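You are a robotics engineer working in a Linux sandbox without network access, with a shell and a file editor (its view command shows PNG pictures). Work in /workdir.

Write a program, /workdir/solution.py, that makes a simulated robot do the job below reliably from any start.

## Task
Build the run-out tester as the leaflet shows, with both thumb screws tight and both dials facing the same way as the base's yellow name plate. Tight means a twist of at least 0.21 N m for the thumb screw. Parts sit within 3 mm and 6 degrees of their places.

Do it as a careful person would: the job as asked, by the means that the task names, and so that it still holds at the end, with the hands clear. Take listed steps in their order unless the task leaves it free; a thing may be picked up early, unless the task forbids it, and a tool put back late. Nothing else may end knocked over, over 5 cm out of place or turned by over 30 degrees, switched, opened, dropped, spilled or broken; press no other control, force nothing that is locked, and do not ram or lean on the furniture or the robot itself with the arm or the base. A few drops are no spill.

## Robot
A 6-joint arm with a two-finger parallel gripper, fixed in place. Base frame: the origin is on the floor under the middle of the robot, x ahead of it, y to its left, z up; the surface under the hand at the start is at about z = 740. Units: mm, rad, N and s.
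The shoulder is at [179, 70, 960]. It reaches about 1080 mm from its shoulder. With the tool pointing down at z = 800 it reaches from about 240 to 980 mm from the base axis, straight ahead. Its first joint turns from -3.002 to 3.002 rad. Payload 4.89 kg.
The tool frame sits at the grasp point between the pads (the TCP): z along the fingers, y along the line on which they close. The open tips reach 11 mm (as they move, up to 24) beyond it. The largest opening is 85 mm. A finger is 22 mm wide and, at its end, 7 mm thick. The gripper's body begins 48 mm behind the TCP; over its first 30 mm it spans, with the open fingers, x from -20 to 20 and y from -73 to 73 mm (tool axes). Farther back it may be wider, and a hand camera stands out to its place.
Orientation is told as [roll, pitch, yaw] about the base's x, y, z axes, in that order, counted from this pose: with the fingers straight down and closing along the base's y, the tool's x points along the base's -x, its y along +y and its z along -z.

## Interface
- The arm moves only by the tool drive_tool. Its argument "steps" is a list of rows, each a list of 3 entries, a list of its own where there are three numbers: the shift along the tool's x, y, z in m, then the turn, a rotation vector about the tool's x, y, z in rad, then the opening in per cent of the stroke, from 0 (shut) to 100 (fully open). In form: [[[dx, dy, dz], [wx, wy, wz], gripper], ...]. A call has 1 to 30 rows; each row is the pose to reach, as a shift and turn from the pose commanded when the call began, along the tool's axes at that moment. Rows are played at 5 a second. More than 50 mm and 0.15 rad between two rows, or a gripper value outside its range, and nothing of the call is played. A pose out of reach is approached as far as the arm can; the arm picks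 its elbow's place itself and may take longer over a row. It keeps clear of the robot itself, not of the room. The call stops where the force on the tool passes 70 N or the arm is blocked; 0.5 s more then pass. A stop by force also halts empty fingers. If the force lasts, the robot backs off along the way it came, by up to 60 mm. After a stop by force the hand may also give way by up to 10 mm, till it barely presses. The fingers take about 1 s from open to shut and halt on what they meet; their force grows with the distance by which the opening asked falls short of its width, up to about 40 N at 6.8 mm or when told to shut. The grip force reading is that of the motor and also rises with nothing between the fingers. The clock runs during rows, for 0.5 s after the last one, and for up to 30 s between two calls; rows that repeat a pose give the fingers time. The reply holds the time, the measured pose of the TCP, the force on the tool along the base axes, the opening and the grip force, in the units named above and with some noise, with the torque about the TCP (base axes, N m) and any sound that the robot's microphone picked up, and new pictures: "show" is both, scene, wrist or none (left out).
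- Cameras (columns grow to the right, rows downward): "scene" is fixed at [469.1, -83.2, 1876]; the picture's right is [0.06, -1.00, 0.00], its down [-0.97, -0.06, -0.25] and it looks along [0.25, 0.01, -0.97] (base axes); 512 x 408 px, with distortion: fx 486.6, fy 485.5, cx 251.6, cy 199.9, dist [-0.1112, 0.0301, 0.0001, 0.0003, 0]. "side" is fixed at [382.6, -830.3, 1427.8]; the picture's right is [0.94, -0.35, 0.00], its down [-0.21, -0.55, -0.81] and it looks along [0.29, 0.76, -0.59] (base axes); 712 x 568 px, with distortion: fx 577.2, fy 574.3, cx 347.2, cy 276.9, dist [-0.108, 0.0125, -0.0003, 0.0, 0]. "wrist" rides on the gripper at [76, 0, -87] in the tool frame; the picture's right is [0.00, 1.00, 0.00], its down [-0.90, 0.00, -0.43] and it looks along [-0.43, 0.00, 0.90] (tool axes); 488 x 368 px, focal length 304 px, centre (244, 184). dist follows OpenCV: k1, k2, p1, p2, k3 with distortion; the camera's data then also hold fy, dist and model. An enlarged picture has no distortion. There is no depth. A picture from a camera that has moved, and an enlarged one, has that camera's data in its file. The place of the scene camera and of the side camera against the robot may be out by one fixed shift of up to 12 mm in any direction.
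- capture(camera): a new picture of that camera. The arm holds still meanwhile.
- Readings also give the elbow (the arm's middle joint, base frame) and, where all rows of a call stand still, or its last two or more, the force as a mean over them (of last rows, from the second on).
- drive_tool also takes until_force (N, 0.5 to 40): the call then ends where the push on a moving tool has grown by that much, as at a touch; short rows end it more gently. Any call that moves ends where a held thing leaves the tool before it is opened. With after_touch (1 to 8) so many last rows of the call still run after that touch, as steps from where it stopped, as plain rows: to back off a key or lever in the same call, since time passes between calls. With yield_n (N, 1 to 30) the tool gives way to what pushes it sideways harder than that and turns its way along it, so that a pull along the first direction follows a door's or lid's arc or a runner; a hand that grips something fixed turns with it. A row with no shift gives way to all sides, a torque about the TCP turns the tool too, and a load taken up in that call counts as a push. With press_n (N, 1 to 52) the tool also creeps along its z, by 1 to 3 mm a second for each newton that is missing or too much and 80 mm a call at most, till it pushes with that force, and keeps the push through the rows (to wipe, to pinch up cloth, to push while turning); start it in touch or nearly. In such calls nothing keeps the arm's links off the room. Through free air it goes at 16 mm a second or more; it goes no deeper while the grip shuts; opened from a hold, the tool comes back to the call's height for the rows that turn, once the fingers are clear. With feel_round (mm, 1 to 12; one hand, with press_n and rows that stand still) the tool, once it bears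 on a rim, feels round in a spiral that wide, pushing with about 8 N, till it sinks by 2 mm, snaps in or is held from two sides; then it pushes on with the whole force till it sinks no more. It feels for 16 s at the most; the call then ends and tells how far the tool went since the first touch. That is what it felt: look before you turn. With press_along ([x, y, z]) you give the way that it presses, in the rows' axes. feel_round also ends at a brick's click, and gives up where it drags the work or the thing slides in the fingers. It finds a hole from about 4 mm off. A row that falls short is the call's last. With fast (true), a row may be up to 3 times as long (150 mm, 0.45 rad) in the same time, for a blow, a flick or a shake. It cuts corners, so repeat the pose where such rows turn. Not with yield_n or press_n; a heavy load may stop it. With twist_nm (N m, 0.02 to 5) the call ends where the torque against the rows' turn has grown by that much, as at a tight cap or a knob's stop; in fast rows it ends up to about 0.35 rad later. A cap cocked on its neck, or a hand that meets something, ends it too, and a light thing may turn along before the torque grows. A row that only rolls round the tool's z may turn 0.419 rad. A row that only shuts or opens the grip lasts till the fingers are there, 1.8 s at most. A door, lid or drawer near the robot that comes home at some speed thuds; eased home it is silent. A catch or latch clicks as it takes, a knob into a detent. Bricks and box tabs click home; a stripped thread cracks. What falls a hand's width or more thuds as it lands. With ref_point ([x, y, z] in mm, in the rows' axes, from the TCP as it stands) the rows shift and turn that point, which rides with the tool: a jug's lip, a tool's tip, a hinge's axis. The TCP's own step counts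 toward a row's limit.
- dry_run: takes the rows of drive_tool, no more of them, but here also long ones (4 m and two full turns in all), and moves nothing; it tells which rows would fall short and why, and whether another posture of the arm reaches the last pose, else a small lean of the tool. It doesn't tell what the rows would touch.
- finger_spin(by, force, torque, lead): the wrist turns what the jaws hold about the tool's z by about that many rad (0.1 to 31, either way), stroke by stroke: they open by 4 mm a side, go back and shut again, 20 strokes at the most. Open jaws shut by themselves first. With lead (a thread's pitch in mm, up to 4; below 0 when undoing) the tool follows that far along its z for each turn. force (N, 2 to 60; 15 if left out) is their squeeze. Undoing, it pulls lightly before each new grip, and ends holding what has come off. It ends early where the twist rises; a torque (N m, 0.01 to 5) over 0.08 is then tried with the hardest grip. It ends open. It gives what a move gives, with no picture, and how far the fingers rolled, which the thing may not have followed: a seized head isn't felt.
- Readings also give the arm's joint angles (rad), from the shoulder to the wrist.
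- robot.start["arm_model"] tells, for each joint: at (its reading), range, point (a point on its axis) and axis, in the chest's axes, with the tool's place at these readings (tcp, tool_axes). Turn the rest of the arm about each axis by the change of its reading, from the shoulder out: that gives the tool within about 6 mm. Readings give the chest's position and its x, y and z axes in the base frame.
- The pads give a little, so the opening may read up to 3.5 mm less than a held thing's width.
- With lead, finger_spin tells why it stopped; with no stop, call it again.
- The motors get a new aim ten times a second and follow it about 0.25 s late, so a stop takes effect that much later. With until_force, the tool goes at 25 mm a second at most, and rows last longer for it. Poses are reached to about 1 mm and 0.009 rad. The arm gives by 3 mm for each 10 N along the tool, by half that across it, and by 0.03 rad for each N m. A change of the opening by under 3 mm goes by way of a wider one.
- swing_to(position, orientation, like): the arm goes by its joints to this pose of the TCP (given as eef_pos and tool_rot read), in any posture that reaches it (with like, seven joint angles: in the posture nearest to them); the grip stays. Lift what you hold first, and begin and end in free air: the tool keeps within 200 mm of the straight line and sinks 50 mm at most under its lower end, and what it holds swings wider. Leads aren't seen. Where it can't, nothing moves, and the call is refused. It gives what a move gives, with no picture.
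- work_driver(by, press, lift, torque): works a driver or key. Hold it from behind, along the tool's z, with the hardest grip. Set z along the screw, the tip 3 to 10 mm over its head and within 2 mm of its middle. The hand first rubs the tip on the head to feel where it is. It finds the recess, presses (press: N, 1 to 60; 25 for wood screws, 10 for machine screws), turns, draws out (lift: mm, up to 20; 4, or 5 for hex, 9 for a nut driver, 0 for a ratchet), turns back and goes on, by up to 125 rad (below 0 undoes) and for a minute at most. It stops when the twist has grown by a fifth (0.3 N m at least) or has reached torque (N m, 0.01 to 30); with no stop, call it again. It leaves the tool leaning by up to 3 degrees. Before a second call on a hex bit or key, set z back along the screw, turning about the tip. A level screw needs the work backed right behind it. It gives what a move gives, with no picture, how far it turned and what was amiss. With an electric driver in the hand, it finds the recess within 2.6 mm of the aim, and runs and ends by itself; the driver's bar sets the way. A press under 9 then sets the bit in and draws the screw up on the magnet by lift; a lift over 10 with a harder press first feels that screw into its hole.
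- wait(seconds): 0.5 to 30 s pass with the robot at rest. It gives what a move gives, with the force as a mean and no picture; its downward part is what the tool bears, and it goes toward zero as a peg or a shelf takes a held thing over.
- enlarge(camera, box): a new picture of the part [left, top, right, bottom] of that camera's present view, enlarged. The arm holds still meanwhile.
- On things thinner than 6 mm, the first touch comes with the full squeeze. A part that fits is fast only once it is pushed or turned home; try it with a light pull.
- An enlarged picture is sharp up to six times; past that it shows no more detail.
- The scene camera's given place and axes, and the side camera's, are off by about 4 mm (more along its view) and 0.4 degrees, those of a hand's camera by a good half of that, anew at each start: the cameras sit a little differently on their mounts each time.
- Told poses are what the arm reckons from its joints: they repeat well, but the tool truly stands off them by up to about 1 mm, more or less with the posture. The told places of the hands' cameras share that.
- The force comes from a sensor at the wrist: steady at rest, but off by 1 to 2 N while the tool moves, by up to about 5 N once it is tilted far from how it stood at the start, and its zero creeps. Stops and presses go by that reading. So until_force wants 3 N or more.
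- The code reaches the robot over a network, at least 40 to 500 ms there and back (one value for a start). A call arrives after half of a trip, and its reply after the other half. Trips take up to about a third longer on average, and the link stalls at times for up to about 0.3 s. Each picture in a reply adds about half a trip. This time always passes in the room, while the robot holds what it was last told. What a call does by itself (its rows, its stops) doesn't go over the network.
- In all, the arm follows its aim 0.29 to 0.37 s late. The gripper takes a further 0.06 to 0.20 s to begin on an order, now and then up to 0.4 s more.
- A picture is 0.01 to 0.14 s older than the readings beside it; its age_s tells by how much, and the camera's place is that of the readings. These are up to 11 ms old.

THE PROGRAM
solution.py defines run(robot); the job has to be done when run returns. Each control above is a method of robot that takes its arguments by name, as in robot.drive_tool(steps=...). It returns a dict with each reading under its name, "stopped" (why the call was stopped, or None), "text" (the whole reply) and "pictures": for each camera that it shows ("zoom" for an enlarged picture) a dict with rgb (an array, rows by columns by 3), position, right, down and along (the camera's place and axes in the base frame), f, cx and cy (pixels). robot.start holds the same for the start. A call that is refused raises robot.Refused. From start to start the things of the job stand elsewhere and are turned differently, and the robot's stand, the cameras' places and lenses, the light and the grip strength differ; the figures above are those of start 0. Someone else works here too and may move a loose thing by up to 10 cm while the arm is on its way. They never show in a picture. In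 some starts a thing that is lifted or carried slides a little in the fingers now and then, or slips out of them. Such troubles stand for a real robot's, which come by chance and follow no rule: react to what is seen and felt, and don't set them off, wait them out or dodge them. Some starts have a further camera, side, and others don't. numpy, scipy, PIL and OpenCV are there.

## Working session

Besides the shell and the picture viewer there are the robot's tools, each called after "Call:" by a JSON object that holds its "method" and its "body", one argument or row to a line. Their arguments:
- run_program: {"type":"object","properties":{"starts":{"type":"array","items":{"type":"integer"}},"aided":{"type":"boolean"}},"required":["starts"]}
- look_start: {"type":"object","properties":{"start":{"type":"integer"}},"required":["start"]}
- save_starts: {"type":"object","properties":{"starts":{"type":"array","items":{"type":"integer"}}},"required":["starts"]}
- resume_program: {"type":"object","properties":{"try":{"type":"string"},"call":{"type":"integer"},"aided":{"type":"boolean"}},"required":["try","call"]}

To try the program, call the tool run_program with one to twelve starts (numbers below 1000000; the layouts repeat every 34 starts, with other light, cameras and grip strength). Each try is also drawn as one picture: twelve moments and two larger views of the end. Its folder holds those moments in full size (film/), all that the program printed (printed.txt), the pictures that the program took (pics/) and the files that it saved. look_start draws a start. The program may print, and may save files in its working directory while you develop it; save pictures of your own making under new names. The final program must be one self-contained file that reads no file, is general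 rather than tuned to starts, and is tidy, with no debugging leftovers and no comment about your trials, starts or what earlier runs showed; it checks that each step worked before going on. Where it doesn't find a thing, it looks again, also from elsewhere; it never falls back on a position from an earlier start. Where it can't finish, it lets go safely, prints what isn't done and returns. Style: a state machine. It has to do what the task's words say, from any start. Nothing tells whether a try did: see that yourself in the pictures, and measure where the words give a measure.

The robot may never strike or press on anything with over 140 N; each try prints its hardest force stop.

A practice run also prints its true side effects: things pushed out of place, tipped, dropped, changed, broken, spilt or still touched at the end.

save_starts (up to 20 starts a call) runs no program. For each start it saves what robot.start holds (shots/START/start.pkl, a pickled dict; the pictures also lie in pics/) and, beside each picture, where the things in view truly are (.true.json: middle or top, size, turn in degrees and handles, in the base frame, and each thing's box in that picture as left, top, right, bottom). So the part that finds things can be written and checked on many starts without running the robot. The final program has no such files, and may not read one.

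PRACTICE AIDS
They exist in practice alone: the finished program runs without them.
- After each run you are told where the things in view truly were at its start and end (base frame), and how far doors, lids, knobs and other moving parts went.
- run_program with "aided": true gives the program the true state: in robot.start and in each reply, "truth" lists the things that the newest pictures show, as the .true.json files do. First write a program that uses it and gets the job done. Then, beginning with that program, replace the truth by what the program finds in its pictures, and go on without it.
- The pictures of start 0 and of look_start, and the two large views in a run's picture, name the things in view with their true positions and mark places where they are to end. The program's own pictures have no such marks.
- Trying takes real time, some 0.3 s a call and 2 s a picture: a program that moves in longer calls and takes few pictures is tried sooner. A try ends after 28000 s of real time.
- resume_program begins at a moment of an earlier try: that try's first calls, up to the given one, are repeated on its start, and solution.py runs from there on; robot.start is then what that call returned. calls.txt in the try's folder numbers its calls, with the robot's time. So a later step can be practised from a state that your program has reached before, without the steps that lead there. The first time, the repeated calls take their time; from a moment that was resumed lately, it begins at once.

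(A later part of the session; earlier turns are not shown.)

View /workdir/runs/015_start4/film.png

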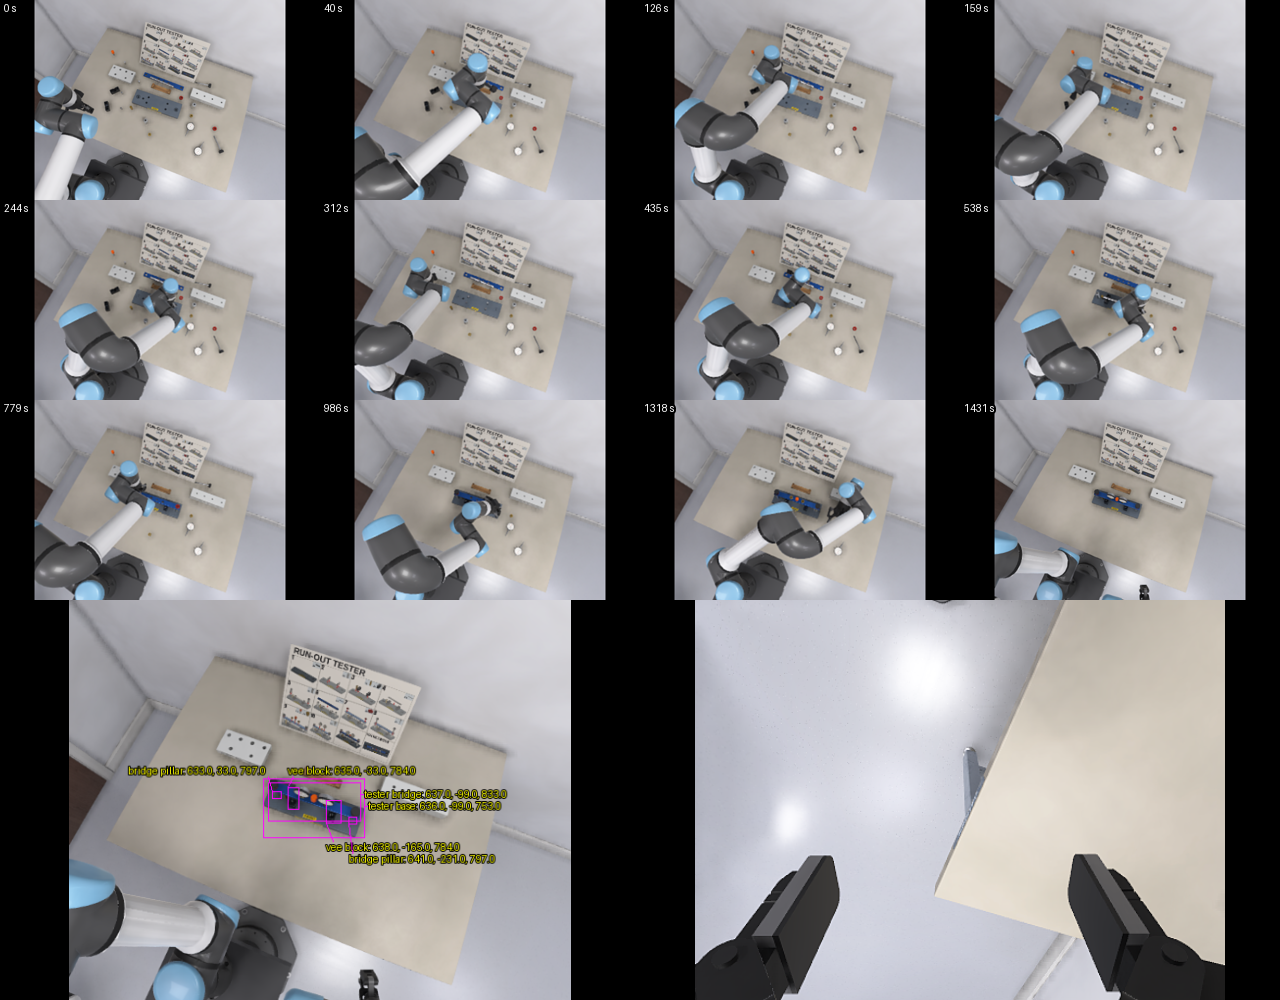

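```bash
cd /workdir; ls; wc -l src/*.py; ls runs | tail -20
```

```text
dev
pics
runs
shots
solution.py
src
start0
   100 src/a_head.py
   223 src/b_shapes.py
   183 src/c_vision.py
   440 src/d_survey.py
   179 src/e_arm.py
   392 src/f_plan.py
   685 src/g_job.py
  2202 total
012_start3
013_start10
013_start18
013_start2
013_start9
014_start1
014_start10
014_start12
014_start18
014_start2
014_start4
014_start6
014_start9
015_start1
015_start10
015_start18
015_start2
015_start4
015_start6
015_start9
```

```bash
cd /workdir; cat src/g_job.py
```

```text
# ---------------------------------------------------------------- the job

PARKS = [pose([200, -380, 1090], rot(-1.2 * EZ) @ TOOL_DOWN), pose([40, 450, 1090], rot(1.4 * EZ) @ TOOL_DOWN)]
# What is on the table, in the order in which it is best told apart.
STOCK = {BASE: 1, BRIDGE: 1, SCREW_RACK: 1, PIN_RACK: 1, DIAL: 2, CRADLE: 1, VEE: 2, SCREW: 2,
         COLLAR: 2, PIN: 1, STOP: 1, BUSH: 2, PILLAR: 2, BAR: 1, DOWEL: 4}
DOUBTFUL = 0.4
BAR_PLAY = 6.0
# The screws' pitch, the way that they go when turned in, the least turn that this takes, and the twist to reach.
THREAD_PITCH, THREAD_LENGTH, THREAD_TURN, TIGHT = 1.0, 5.0, 20.0, 0.3


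@dataclass(eq=False)
class Seat:
    """A part's place on the base. The part slides into it by depth, and the fingers stay over floor."""
    shape: Shape
    place: np.ndarray
    depth: float
    floor: float
    mate: "Seat" = None
    part: Thing = None
    tight: bool = False
    setbacks: int = 0


def leaflet_steps():
    """The seats in the leaflet's order."""
    ends, sides = (-PILLAR_X, PILLAR_X), (-BUSH_X, BUSH_X)
    bridge = Seat(BRIDGE, pose([0, 0, 86]), 8, 75)
    collars = [Seat(COLLAR, pose([x, 0, 95]), 3, 98, bridge) for x in ends]
    bushes = [Seat(BUSH, pose([x, 0, 87.3]), 11, 98, bridge) for x in sides]
    return [*(Seat(DOWEL, pose([x, y, 13]), 14, BASE_TOP) for x, y in DOWEL_HOLES),
            *(Seat(VEE, pose([x, 0, BASE_TOP]), 18, BASE_TOP) for x in (-66, 66)),
            Seat(STOP, pose([STOP_X, 0, 13]), 14, BASE_TOP),
            Seat(BAR, pose([-87, 0, 59.5], lying(0)), 18, BASE_TOP),
            *(Seat(PILLAR, pose([x, 0, BASE_TOP - SOCKET_DEPTH]), SOCKET_DEPTH, BASE_TOP) for x in ends),
            bridge, *collars,
            *(Seat(SCREW, pose([x, 0, 17.5]), 90.5, 108, collar) for x, collar in zip(ends, collars)),
            Seat(PIN, pose([0, 0, 65.5]), 32.5, 98, bridge), *bushes,
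            *(Seat(DIAL, pose([x, 0, 65.5]), 42, 98, bush) for x, bush in zip(sides, bushes))]


class Stuck(Exception):
    """The job cannot go on."""


class Job:
    """A state machine: each state is a method that returns the next one."""

    def __init__(self, robot):
        self.arm, self.seats, self.things = Arm(robot), leaflet_steps(), []
        self.base = self.table = self.gain = self.scene_error = None
        self.seat, self.parks = self.seats[0], list(PARKS)
        self.part = self.move = self.leave = self.in_hand = self.trouble = None
        self.phantoms, self.misses, self.waiting, self.spots, self.uncovered = [], [], [], [], []
        self.swept = self.inspected = False

    # ------------------------------------------------------------ helpers

    def others(self, *without):
        """The things on the table, but for these and the one in the hand."""
        return [t for t in self.things if t not in without and (t is not self.part or self.in_hand is None)]

    def room(self, *without, margin=USUAL_MARGIN):
        return Room(self.arm.linkage, self.others(*without), margin)

    def screens(self, *without):
        held = [] if self.in_hand is None or self.part in without else [(self.part.shape, self.arm.T @ self.in_hand)]
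        return [(t.shape, t.T) for t in self.others(*without)] + held

    def loose(self, shape):
        return [t for t in self.things if t.shape is shape and not t.built]

    def missing(self):
        return [s for s, count in STOCK.items() if sum(t.shape is s for t in self.things) < count]

    def doubtful(self):
        return [t for t in self.things if t.shape in GRIPS and t.trust < DOUBTFUL]

    def neighbours(self, part, distance):
        """The things within a distance of a part, the nearest first."""
        tree = cKDTree(part.points)
        gaps = {t: tree.query(t.points[::3], distance_upper_bound=distance)[0].min() for t in self.others(part)
                if norm(t.middle - part.middle) < t.shape.radius + part.shape.radius + distance}
        return sorted((t for t in gaps if gaps[t] < distance), key=gaps.get)

    def movable(self, thing):
        return thing.shape in GRIPS and not thing.built and thing not in self.waiting

    def lift_for(self, part):
        """How far a part has to rise to be free of what is round it."""
        points, low = self.room(part).points, part.points[:, 2].min()
        beside = cKDTree(part.points[:, :2]).query(points[:, :2], distance_upper_bound=8)[0] < 8
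        return max(STANDOFF, min(points[beside, 2].max(initial=0) - low + 12, 110))

    def burdens(self, part):
        """The loose parts that lie on a part."""
        above = (part.points[::2, None] + np.outer(np.arange(4, 60, 3), EZ)).reshape(-1, 3)
        return [t for t in self.neighbours(part, 30) if self.movable(t) and t.middle[2] > part.middle[2] - 2
                and t.shape.inside(apply(inv(t.T), above), -1.0).sum() > 3]

    def travel(self, T, opening=STROKE):
        """Goes to a pose by a way that clears everything; an empty hand takes that opening. Tells whether it got there."""
        arm = self.arm
        held = None if self.in_hand is None else (self.part.shape, self.in_hand)
        poses = self.room().route(arm.q, arm.linkage.joints(T), arm.width if held else max(arm.width, opening), held)
        if poses is None:
            return False
        arm.opening = arm.opening if held else opening
        done = arm.drive([*poses[:-1], T], rest=2)
        arm.settle()
        return done

    def look_from(self, target, distance, slant, avoid=()):
        T = self.room(self.part).viewpoint(target, distance, slant, self.arm.mount, self.arm.q, STROKE, avoid)
        return T is not None and self.travel(T)

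    def chart(self, points=None, margin=0):
        """A picture of the hand camera in which to find things."""
        view, self.gain = in_standard_colours(self.arm.photo(points, margin), self.things, self.gain)
        return Chart(view)

    def move_base(self, T):
        change = T @ inv(self.base.T)
        for thing in self.things:
            thing.T = change @ thing.T if thing.built else thing.T

    def seat_pose(self, seat):
        T = self.base.T @ seat.place
        if seat.mate:
            mate, nominal = seat.mate.part.T, self.base.T @ seat.mate.place
            point = apply(mate @ inv(nominal), T[:3, 3]) if seat.mate.shape is BRIDGE else mate[:3, 3]
            T = pose([*point[:2], T[2, 3]], T[:3, :3])
        return T

    def seat_site(self, room):
        seat = self.seat
        return Site(room, seat.shape, self.seat_pose(seat), LEAVING, self.base.T[2, 3] + seat.floor, seat.depth + 45,
                    aimed=seat.shape is not BAR)

    def holding(self):
        return self.move.width - 4.5 < self.arm.width < self.move.width + 3

    def grip_trouble(self):
        """The state that deals with a grip that has gone wrong, or None."""
        if self.arm.width < 2.5:
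            return self.start_over("it slipped out")
        if not self.holding() and not self.move.aside:
            self.setback("it has turned in the fingers")
            return self.set_aside
        return None

    def setback(self, what, weight=1):
        print(f"{self.seat.shape.name}: {what}")
        self.seat.setbacks += weight
        if self.seat.setbacks > 16:
            raise Stuck(what)

    def start_over(self, what, weight=1):
        """Gives up what is known of the part's place."""
        self.things = [t for t in self.things if t is not self.part or t.built]
        self.part = self.in_hand = None
        self.setback(what, weight)
        return self.survey

    # ------------------------------------------------------------ finding things

    def survey(self):
        """Maps the table with the scene camera."""
        self.travel(self.parks[0])
        view = self.arm.scene_map()
        if self.scene_error is None and not self.calibrate(view):
            self.parks.reverse()
            return self.start_over("the base was not found", 4)
        view.T = self.scene_error @ view.T
        chart = Chart(view)
        leaflet = Thing(LEAFLET, chart.find_leaflet().T)
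        chart.explain(leaflet)
        self.table = chart.table_outline()
        chart.keep_to(self.table)
        for base in chart.find(BASE, 0.45)[:1]:
            if gap(base.T, self.base.T)[0] > 3:
                self.move_base(base.T)
        built = [t for t in self.things if t.built]
        for thing in built:
            chart.explain(thing)
        stayed = [t for t in self.others() if not t.built and t.shape is not LEAFLET and t.trust == 1 and chart.confirm(t)]
        self.things = [leaflet, *built, *stayed] + [self.part] * (self.in_hand is not None)
        self.take_stock(chart, 0.28)
        patches = sorted(chart.leftovers(), key=lambda uv: not any(chart.has_colour(uv, s) for s in self.missing()))
        self.spots = [view.on_level(uv.mean(0), TABLE_Z + 25) for uv in patches[:8]]
        self.swept = False
        return self.search if self.in_hand is None else self.carry

    def take_stock(self, chart, least_score):
        """Adds the missing things that a chart shows. Those of one colour vie for its patches, the larger ones first."""
        for colour in dict.fromkeys(shape.colour for shape in STOCK):
            while True:
                found = [Thing(shape, f.T, trust=f.score) for shape in self.missing() if shape.colour == colour
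                         for f in chart.find(shape, least_score)]
                found = [t for t in found if all(p.shape is not t.shape or norm(t.middle - p.middle) > 10 for p in self.phantoms)]
                if not found:
                    break
                self.things.append(max(found, key=lambda t: t.trust + 0.002 * t.shape.radius))
                chart.explain(self.things[-1])

    def account_for(self, chart, things, spare=None):
        """Corrects the places of these things by a chart of the hand camera, and takes them out of it."""
        for thing in things:
            if not thing.built:
                found = fit(thing.shape, thing.T, [chart.view], (1.5, 1.5, 0.01), (1e-4, 1e-4, 0.005), 2.5, self.screens(thing))
                thing.T = found.T if found.score > 0.4 and found.samples > 40 else thing.T
            chart.explain(thing, spare)

    def scan(self, spot, slant=0.0):
        """Looks round a spot with the hand camera, which overrules the map there, for the things that are missing."""
        if not self.look_from(spot, 290, slant):
            return
        chart = self.chart()
        chart.keep_to(self.table)
        sought = {shape.colour for shape in self.missing()}
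        unsure = [t for t in self.things if t.shape in GRIPS and norm(t.middle - spot) < 90
                  and t.trust < (1 if t.shape.colour in sought else DOUBTFUL)]
        self.things = [t for t in self.things if t not in unsure]
        self.account_for(chart, [t for t in self.things if norm(t.middle - spot) < 330 + t.shape.radius])
        self.take_stock(chart, 0.45)
        for thing in unsure:
            if thing.trust >= DOUBTFUL and thing.shape in self.missing() and not any(
                    t.shape.colour == thing.shape.colour and norm(t.middle - thing.middle) < 15 for t in self.things):
                self.things.append(thing)
                chart.explain(thing)
        for uv in chart.leftovers()[:3]:
            shapes = [s for s in self.missing() if s in GRIPS and chart.has_colour(uv, s)]
            if shapes and norm(chart.view.on_level(uv.mean(0), spot[2]) - spot) < 120:
                self.examine(chart, uv, shapes)
        self.take_stock(chart, 0.28)

    def examine(self, chart, uv, shapes):
        """Looks at a patch from two more sides and adds the thing, of one of these shapes, that is propped up there."""
        charts, spot = [chart], chart.view.on_level(uv.mean(0), TABLE_Z + 25)
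        for _ in range(2):
            if self.look_from(spot, 260, 35 * DEG, [unit(spot - c.view.eye) for c in charts]):
                charts.append(self.chart(spot + np.array([[0, 0, -25], [0, 0, 60]]), 60))
                for thing in self.things:
                    charts[-1].explain(thing)
        found, shape = max(((fit_propped(s, uv, charts, self.others()), s) for s in shapes), key=lambda pair: pair[0].score)
        if found.score > 0.33:
            self.things.append(Thing(shape, found.T))
            chart.explain(self.things[-1])

    def search(self):
        """Looks at the spots that the map leaves in doubt."""
        for thing in self.doubtful():
            if thing in self.things:
                self.scan(thing.middle)
        while self.spots and self.missing():
            self.scan(self.spots.pop(0))
        self.spots = []
        return self.choose

    def calibrate(self, scene):
        """Finds the errors of both cameras' given places from pictures of the base. Tells whether it saw the base."""
        arm, chart = self.arm, Chart(scene)
        leaflet = Thing(LEAFLET, chart.find_leaflet().T)
        chart.explain(leaflet)
        finds = chart.find(BASE, 0.2)
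        if not finds:
            return False
        seen = fit(BASE, finds[0].T, [scene], (5, 5, 20), LEVEL_TURN)
        self.base = Thing(BASE, pose([*seen.T[:2, 3], TABLE_Z], seen.T[:3, :3]), True)
        self.things, views = [leaflet, self.base], []
        outward = azimuth(seen.T[:3, 3] - arm.linkage.shoulder)
        for height, yaw in ((260, -1.7), (260, 0), (260, 1.7), (135, 1.7), (135, 0), (135, -1.7)):
            if self.travel(pose(self.base.T[:3, 3] + height * EZ, rot((outward + yaw) * EZ) @ TOOL_DOWN)):
                views.append(arm.photo())
        if len(views) < 3:
            return False
        poses = [self.base.T @ turn(a * DEG * EZ) for a in (-1, 0, 1)]
        rough = search(BASE, poses, [Responses(v, 3.0) for v in views[:3]], 35, 1.5)[0]
        error, found = fit_mount(BASE, rough.T, views)
        if found.score < 0.3:
            return False
        arm.mount, self.base.T = arm.mount @ error, found.T
        self.scene_error = found.T @ inv(seen.T)
        self.gain = in_standard_colours(views[1], self.things, None)[1]
        return True

    def sweep(self):
        """Goes over the table with the hand camera for a missing part, and then lifts what it could lie under."""
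        if not self.swept:
            self.swept, self.phantoms = True, []
            spots = [np.array([x, y, TABLE_Z]) for x, y in product(range(460, 1100, 190), range(-600, 520, 220))]
            spots = [p for p in spots if cv2.pointPolygonTest(self.table[:, :2].astype(np.float32), p[:2], True) > -40]
            for spot in sorted(spots, key=lambda p: norm(p - self.base.middle)):
                if not self.loose(self.seat.shape):
                    self.scan(spot, 12 * DEG * (self.seat.setbacks % 3))
            return self.choose
        for cover in self.loose(DIAL) + self.loose(BRIDGE):
            if cover not in self.uncovered:
                self.uncovered.append(cover)
                self.spots, self.waiting = [cover.middle], []
< truncated lines 304-390 >
...move the part, or which other part to set aside first."""
        part, to_seat = self.part, not self.waiting
        for other in self.obstacles():
            return self.turn_to(other)
        self.move = self.best_way(self.room(part), part, to_seat)
        if not self.move or to_seat and self.move.take.cost > 3:
            options = {}
            around = self.neighbours(Thing(part.shape, self.seat_pose(self.seat)), 45) if to_seat and not self.move else []
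            for other in [t for t in self.neighbours(part, 45)[:4] + around if self.movable(t) and t is not part]:
                after = self.best_way(self.room(part, other), part, to_seat)
                if after and (not self.move or after.cost < self.move.cost - 2):
                    first = self.best_way(self.room(other), other, False)
                    options[other] = after.cost + (first.cost if first else 40)
            if options and (not self.move or min(options.values()) < self.move.cost):
                return self.turn_to(min(options, key=options.get))
        if not self.move and len(self.misses) % 4 < 2:
            self.move = self.best_way(self.room(part, margin=LEAST_MARGIN), part, to_seat)
        return self.pick if self.move else self.nudge

    def nudge(self):
        """Pushes a part that cannot be gripped to where it can be, or else makes room round it."""
        arm, part = self.arm, self.part
        push = best_push(self.room(part, margin=LEAST_MARGIN), part, self.table, self.misses)
        if push is None:
            for other in filter(self.movable, self.neighbours(part, 45)):
                return self.turn_to(other)
            return self.start_over("there is no way to grip it", 2)
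        start, end = push
        self.setback("it has to be pushed clear")
        self.misses.append(start)
        if self.travel(shifted(start, 30 * EZ), 0):
            arm.line(start, 3.0, until_force=5)
            if gap(arm.T, start)[0] < 2.5:
                arm.line(end, 2.0, until_force=12)
                part.T = shifted(part.T, (arm.T - start)[:3, 3] * [0.8, 0.8, 0])
                arm.line(shifted(arm.goal, 4 * unit((start - end)[:3, 3])), 2.0, rest=0)
            arm.rise(30)
        return self.look

    # ------------------------------------------------------------ moving a part

    def pick(self):
        """Checks the part's place from just above, grips it and lifts it."""
        arm, part, take = self.arm, self.part, self.move.take
        if not self.travel(shifted(take.T, STANDOFF * EZ), take.opening):
            self.misses.append(take.T)
            return self.start_over("the way to it is blocked")
        found = fit(part.shape, part.T, [arm.photo(part.points)], (2, 2, 0.1), LEVEL_TURN, 2.5, self.screens(part))
        if found.score < 0.3:
            self.setback("it has moved")
            return self.look
        T, held = found.T @ inv(part.T) @ take.T, inv(take.T) @ self.move.source
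        part.T = found.T
        arm.line(shifted(T, 35 * EZ), rest=0)
        arm.line(T, 4.0, until_force=6)
        trouble = "the fingers met something"
        if gap(arm.T, T)[0] < 2.5:
            held = shifted(held, (inv(arm.T) @ T)[:3, 3] * [1, 0, 1])
            arm.grip(0)
            trouble = None if self.holding() else "the grip failed"
        if trouble:
            self.misses.append(T)
            arm.grip(take.opening)
            arm.rise(STANDOFF)
            self.setback(trouble)
            return self.look
        self.in_hand = held
        arm.rise(self.lift_for(part))
        return self.grip_trouble() or self.carry

    def carry(self):
        """Brings the part over its target, and checks that the base is where it was."""
        arm, room, aside = self.arm, self.room(), self.move.aside
        site = Site(room, self.part.shape, self.move.target, LEAVING) if aside else self.seat_site(room)
        self.leave = site.stance(self.move.grasp)
        if self.leave.T is None:
            self.setback("there is no room at the target")
            return self.set_aside
        arrived = self.travel(shifted(self.leave.T, (45 + (0 if aside else self.seat.depth)) * EZ))
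        if state := self.grip_trouble():
            return state
        if not arrived:
            self.setback("the way to the seat is blocked")
            return self.survey
        if not aside:
            found = fit(BASE, self.base.T, [arm.photo()], (3, 3, 0.01), LEVEL_TURN, 4.0, self.screens(self.base))
            if found.score < 0.2 and found.samples > 100:
                self.setback("the base is not where it was")
                return self.survey
            if found.score > 0.3 and found.samples > 100:
                self.move_base(found.T)
        return self.aim

    def set_aside(self):
        """Looks for a free spot on which the part can be left as it is held."""
        room, shape = self.room(), self.part.shape
        poses = [T for kind in range(len(RESTS[shape])) for T in staging_poses(room, self.table, shape, kind)]
        for T in poses:
            if Site(room, shape, T, LEAVING).stance(self.move.grasp).T is not None:
                self.move = replace(self.move, target=T, aside=True)
                return self.carry
        raise Stuck("there is no room to put it down")

    def measure_in_hand(self, view):
        """Finds where the part sits between the fingers; it may have slid or turned there."""
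        shape, held = self.part.shape, self.in_hand
        own = [View(view.rgb, self.arm.mount, view.f, view.centre, [(view.screens[0][0], np.eye(4))])]
        tilt = (0.06, 0.06, 0.06) if shape is DIAL else (0.02, 0.06, 0.02)
        found = fit(shape, held, own, (0.35, 0.2, 0.6), tilt, 2.0)
        if found.score < 0.5 or norm(apply(found.T, shape.middle) - apply(held, shape.middle)) > 1.5:
            grip = (tip_reach(self.move.width) - 7) * EZ
            starts = [shifted(turned_about(held, grip, rot(a * DEG * EY)), [x, 0, z])
                      for x, z, a in product((-5, 0, 5), (-3, 0, 3, 6), (-18, -9, -4, 0, 4, 9, 18))]
            other = max((fit(shape, T, own, (1.5, 0.2, 2), tilt, 2.5) for T in starts), key=lambda f: f.score)
            found = other if other.score > found.score + 0.06 else found
        return found

    def tool_for(self, target):
        """The tool's pose that puts the held part at a target, turned as little as may be from the present."""
        now, shape = self.arm.T @ self.in_hand, self.part.shape
        T = min(twins(shape, target), key=lambda P: gap(P, now)[1])
        if shape.round:
            T = pose(T[:3, 3], align(now[:3, 2], T[:3, 2]) @ now[:3, :3])
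        return T @ inv(self.in_hand)

    def measure_mate(self, view):
        """Finds, in a close picture, the thing that the part goes into. Tells whether it may be there."""
        mate = self.seat.mate.part if self.seat.mate else self.base
        found = fit(mate.shape, mate.T, [view], (0.7, 0.7, 0.01), (1e-4, 1e-4, 0.002), 2.0, self.screens(mate))
        if found.score > 0.35 and self.seat.mate:
            mate.T = found.T
        elif found.score > 0.35:
            self.move_base(found.T)
        return found.score > 0.18 or found.samples < 50

    def aim(self):
        """Measures part and seat in one picture, close to each other."""
        arm, seat, part = self.arm, self.seat, self.part
        target, depth = (self.move.target, 0) if self.move.aside else (self.seat_pose(seat), seat.depth)
        arm.line(shifted(self.tool_for(target), (depth + 16) * EZ), 8.0, rest=2, until_force=8)
        arm.settle()
        if state := self.grip_trouble():
            return state
        points = apply(arm.T @ self.in_hand, part.shape.points)
        view = arm.photo(np.vstack([points, points[points[:, 2] < points[:, 2].min() + 3] - 22 * EZ]), 12)
        found = self.measure_in_hand(view)
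        if found.score > 0.25:
            self.in_hand = found.T
        if self.move.aside:
            return self.put_down
        if not self.measure_mate(view) and seat.setbacks % 4 == 0:
            arm.rise(30)
            self.setback("the seat is not where it was")
            return self.survey
        return self.insert

    def let_go(self):
        arm = self.arm
        self.part.T, self.in_hand = arm.T @ self.in_hand, None
        arm.grip(self.leave.opening)
        arm.rise(STANDOFF)

    def put_down(self):
        """Lowers the part onto the table."""
        arm, T = self.arm, self.tool_for(self.move.target)
        arm.line(shifted(T, 5 * EZ), 5.0, until_force=6)
        arm.line(shifted(T, -4 * EZ), 1.0, until_force=3)
        self.let_go()
        self.part.T = resting(self.part.shape, self.move.target[:3, :3], self.part.middle, TABLE_Z)
        self.part = self.waiting[0] if self.waiting else self.part
        return self.choose

    def insert(self):
        """Slides the part into its seat and pushes it home. The bar goes in clear of the end stop."""
        arm, seat = self.arm, self.seat
        T = shifted(self.tool_for(self.seat_pose(seat)), BAR_PLAY * (seat.shape is BAR) * self.base.T[:3, 0])
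        arm.line(shifted(T, (seat.depth + 5) * EZ), 5.0, until_force=8)
        arm.line(shifted(T, -6 * EZ), 2.0, until_force=8)
        short = arm.T[2, 3] - T[2, 3]
        for feel in (short > max(seat.depth - 5, 1.2), True, True):
            short = arm.press(15, **({"feel_round": 4} if feel else {}))[2, 3] - T[2, 3]
            if short < 2.2 or seat.shape is BAR:
                break
        if not self.holding():
            arm.rise(seat.depth + STANDOFF)
            return self.grip_trouble() or self.aim
        if short > 2.8:
            arm.rise(seat.depth + 30 - min(short, seat.depth))
            self.setback("it does not go in")
            return self.aim if seat.setbacks % 3 else self.set_aside
        if seat.shape is BAR:
            self.slide_to_stop()
        self.let_go()
        return self.check

    def slide_to_stop(self):
        arm, along = self.arm, self.base.T[:3, 0]
        start = shifted(arm.T, 1.2 * EZ)
        arm.line(start, 1.0, rest=2)
        if arm.line(shifted(start, -(BAR_PLAY + 6) * along), 1.0, until_force=4):
            arm.line(shifted(start, -BAR_PLAY * along), 2.0)
        arm.line(shifted(arm.goal, 0.6 * along - 1.0 * EZ), 1.0)

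    def find_in_seat(self, views, play):
        """Updates the part's pose from pictures of its seat, and tells whether it sits right."""
        part, T = self.part, self.seat_pose(self.seat)
        fits = {z: fit(part.shape, shifted(T, z * EZ), views, (play, play, 3), (0.005, 0.005, 0.1), 2.0, self.screens(part))
                for z in (0, 4, 8, 13)}
        found = fits[max(fits, key=lambda z: fits[z].score - 0.08 * (z > 0))]
        right = found.score > 0.28 and found.T[2, 3] < T[2, 3] + 2 + play and gap(found.T, T)[1] < 4 * DEG
        part.T = pose([*found.T[:2, 3], T[2, 3]], T[:3, :3]) if right else found.T
        return right

    def sits_right(self):
        """Whether the part sits right, as seen from above and from the side."""
        points, views = apply(self.seat_pose(self.seat), self.part.shape.points), []
        for slant in (0, 40 * DEG):
            if self.look_from(points.mean(0), 210 + 0.5 * self.part.shape.radius, slant):
                views.append(self.arm.photo(points, 20))
        return not views or self.find_in_seat(views, 1.0)

    def check(self):
        """Looks whether the part sits in its seat. A dial, whose facing counts, and any part in doubt get a closer look."""
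        seat, part = self.seat, self.part
        points = apply(self.seat_pose(seat), part.shape.points)
        if not (part.shape is not DIAL and self.find_in_seat([self.arm.photo(points, 16)], 0.2) or self.sits_right()):
            self.setback("it does not sit right")
            return self.look
        part.built, seat.part = True, part
        return self.tighten if seat.shape is SCREW else self.choose

    def tighten(self):
        """Grips the screw's head from above and turns it down until it is tight."""
        arm, part = self.arm, self.part
        head = apply(part.T, 110 * EZ) + (tip_reach(29.6) - 7) * EZ
        T = pose(head, rot((azimuth(head - arm.linkage.shoulder) - 0.2) * EZ) @ TOOL_DOWN)
        if self.travel(shifted(T, 40 * EZ), 42):
            found = fit(SCREW, part.T, [arm.photo(part.points)], (1.5, 1.5, 0.3), 1e-4, 2.0, self.screens(part))
            T = shifted(T, (found.T - part.T)[:3, 3] * [1, 1, 0] * (found.score > 0.3))
            arm.line(T, 4.0, until_force=6)
        if gap(arm.T, T)[0] > 3:
            self.setback("its head cannot be reached", 3)
            return self.tighten
        turned = 0
        while True:
            rolled, tight = arm.spin(by=31, force=15, torque=TIGHT, lead=THREAD_PITCH)
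            turned += rolled
            if tight and turned > THREAD_TURN:
                break
            if tight:
                self.setback("it jams before it is down", 4)
                turned -= arm.spin(by=-4, force=15, lead=-THREAD_PITCH)[0]
                arm.grip(42)
            elif turned > 3 * THREAD_TURN or rolled < 1:
                self.setback("it is not tight yet", 3)
        arm.rise(STANDOFF)
        part.T, self.seat.tight = shifted(part.T, -THREAD_LENGTH * EZ), True
        return self.choose

    def inspect(self):
        """Looks once more at the first dial, beside which the second was set."""
        self.seat, self.inspected = self.seats[-2], True
        self.part = self.seat.part
        if self.sits_right():
            return self.finish
        self.part.built, self.seat.part = False, None
        self.setback("it has been disturbed")
        return self.look

    def give_up(self):
        """Frees the hand. If even setting the part aside fails, it is lowered onto whatever is under it."""
        if self.in_hand is not None:
            self.arm.line(shifted(self.arm.goal, (TABLE_Z - self.arm.goal[2, 3]) * EZ), 4.0, until_force=4)
            self.leave = Stance(0, self.arm.T, self.arm.width + 10)
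            self.let_go()
        return self.finish

    def finish(self):
        """Takes the hand away and reports."""
        if self.arm.width < 60 and self.arm.T[2, 3] < TABLE_Z + 200:
            self.arm.rise(STANDOFF)
        self.travel(self.parks[0])
        undone = [seat.shape.name + (" (not tight)" if seat.part else "") for seat in self.seats
                  if seat.part is None or seat.shape is SCREW and not seat.tight]
        print(f"Stopped, as {self.trouble}. Not done: {', '.join(undone)}." if self.trouble else "The run-out tester is built.")


def run(robot):
    job = Job(robot)
    state, stops = job.survey, 0
    while state and stops < 3:
        try:
            state = state()
        except (Stuck, robot.Refused) as trouble:
            job.trouble, stops = job.trouble or str(trouble), stops + 1
            state = job.set_aside if job.in_hand is not None and stops == 1 else job.give_up
```

```bash
cd /workdir; sed -n 296,395p src/g_job.py
```

```text
            for spot in sorted(spots, key=lambda p: norm(p - self.base.middle)):
                if not self.loose(self.seat.shape):
                    self.scan(spot, 12 * DEG * (self.seat.setbacks % 3))
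            return self.choose
        for cover in self.loose(DIAL) + self.loose(BRIDGE):
            if cover not in self.uncovered:
                self.uncovered.append(cover)
                self.spots, self.waiting = [cover.middle], []
                return self.turn_to(cover)
        self.parks.reverse()
        return self.start_over("it was not found", 5)

    # ------------------------------------------------------------ choosing

    def choose(self):
        """Picks the next seat and a part for it."""
        seat = next((s for s in self.seats if s.part is None), None)
        if seat is None or self.trouble:
            return self.finish if self.trouble or self.inspected else self.inspect
        if seat is not self.seat:
            self.seat, self.misses = seat, []
        parts, self.waiting = self.loose(seat.shape), []
        if self.part not in parts:
            self.part = None
        if self.spots or not parts:
            return self.search if self.spots else self.sweep
        on_base = self.burdens(self.base)
        self.part = self.part or min(parts, key=lambda t: (
            t not in on_base, len(self.burdens(t)), len(self.neighbours(t, 20)), norm(t.middle - self.base.middle)))
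        return self.look

    def obstacles(self):
        """The loose parts that lie on the part or, if that is on its way to its seat, on the base."""
        on_base = [] if self.waiting else [t for t in self.burdens(self.base) if t is not self.part]
        return self.burdens(self.part) + on_base

    def turn_to(self, other):
        """Lets the part wait while another is set aside."""
        self.setback(f"the {other.shape.name} is in the way")
        self.waiting.append(self.part)
        self.part = other
        return self.look

    def look(self):
        """Measures the part and its neighbours with the hand camera, from two sides where there is doubt."""
        part, shape = self.part, self.part.shape
        distance = 210 + 0.5 * shape.radius
        for other in self.obstacles():
            return self.turn_to(other)
        if not self.look_from(part.middle, distance, 0):
            return self.start_over("there is no view of it")
        chart = self.chart(part.points, 32)
        views, near = [chart.view], self.neighbours(part, 110)
        self.account_for(chart, near, part)
        finds = chart.find(shape, 0.25)
        known = fit(shape, part.T, views, LEVEL, LEVEL_TURN, 2.5, self.screens(part))
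        if known.score > (0.4 if part.trust < 1 else 0.28) and not any(same_place(shape, known.T, f.T) for f in finds):
            finds = sorted([*finds, Find(known.T, known.score - 0.05, 0.05)], key=lambda f: -f.score)
        if not finds:
            self.phantoms.append(part)
            return self.start_over("it is not where it was")
        finds = [f for f in finds if f.score > finds[0].score - 0.1 and norm(apply(f.T, shape.middle) - apply(finds[0].T, shape.middle)) < 25]
        found = fit(shape, finds[0].T, views, LEVEL, LEVEL_TURN, 1.5)
        part.T = found.T
        if len(finds) > 1 or found.score < 0.5 or self.neighbours(part, 6):
            lengthwise = [unit(side * part.T[:3, 2] - EZ) for side in (-0.84, 0.84) if shape.round and abs(part.T[2, 2]) < 0.7]
            if self.look_from(part.middle, distance, 40 * DEG, [unit(part.middle - chart.view.eye), *lengthwise]):
                slanted = self.chart(np.vstack([part.points, part.points + 25 * EZ]), 15)
                for thing in near:
                    slanted.explain(thing, part)
                found = likeliest_pose(shape, finds, [chart, slanted], near)
        if found.score < 0.28 and part.trust < 1:
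            self.phantoms.append(part)
            return self.start_over("its pose is not clear")
        part.T, part.trust = found.T, 1.0
        if shape.round and abs(part.T[2, 2]) > 0.9 and near:
            part.T = turned_about(part.T, part.middle, rot((azimuth(near[0].T[:3, 0]) - azimuth(part.T[:3, 0])) * EZ))
        return self.plan

    def best_way(self, room, part, to_seat):
        """The best move that brings a part to the seat or nearer to it, or else just out of the way."""
        target, lift = self.seat_site(room) if to_seat else None, self.lift_for(part)
        sideways = unit(np.cross(part.middle - self.arm.linkage.shoulder, EZ))
        for lean in (0, 8 * DEG, 16 * DEG) if part.shape is BRIDGE else (0,):
            T = turned_about(part.T, part.middle, rot(lean * sideways))
            source = Site(room, part.shape, shifted(T, 12 * lean * EZ), TAKING, rise=lift, misses=self.misses)
            move = target and best_move(source, target)
            if not move or move.cost > 8:
                move = cheapest([move, staging_move(source, target, self.table)])
            if move:
                return move
        return None

    def plan(self):
        """Chooses how to move the part, or which other part to set aside first."""
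        part, to_seat = self.part, not self.waiting
        for other in self.obstacles():
            return self.turn_to(other)
        self.move = self.best_way(self.room(part), part, to_seat)
        if not self.move or to_seat and self.move.take.cost > 3:
```

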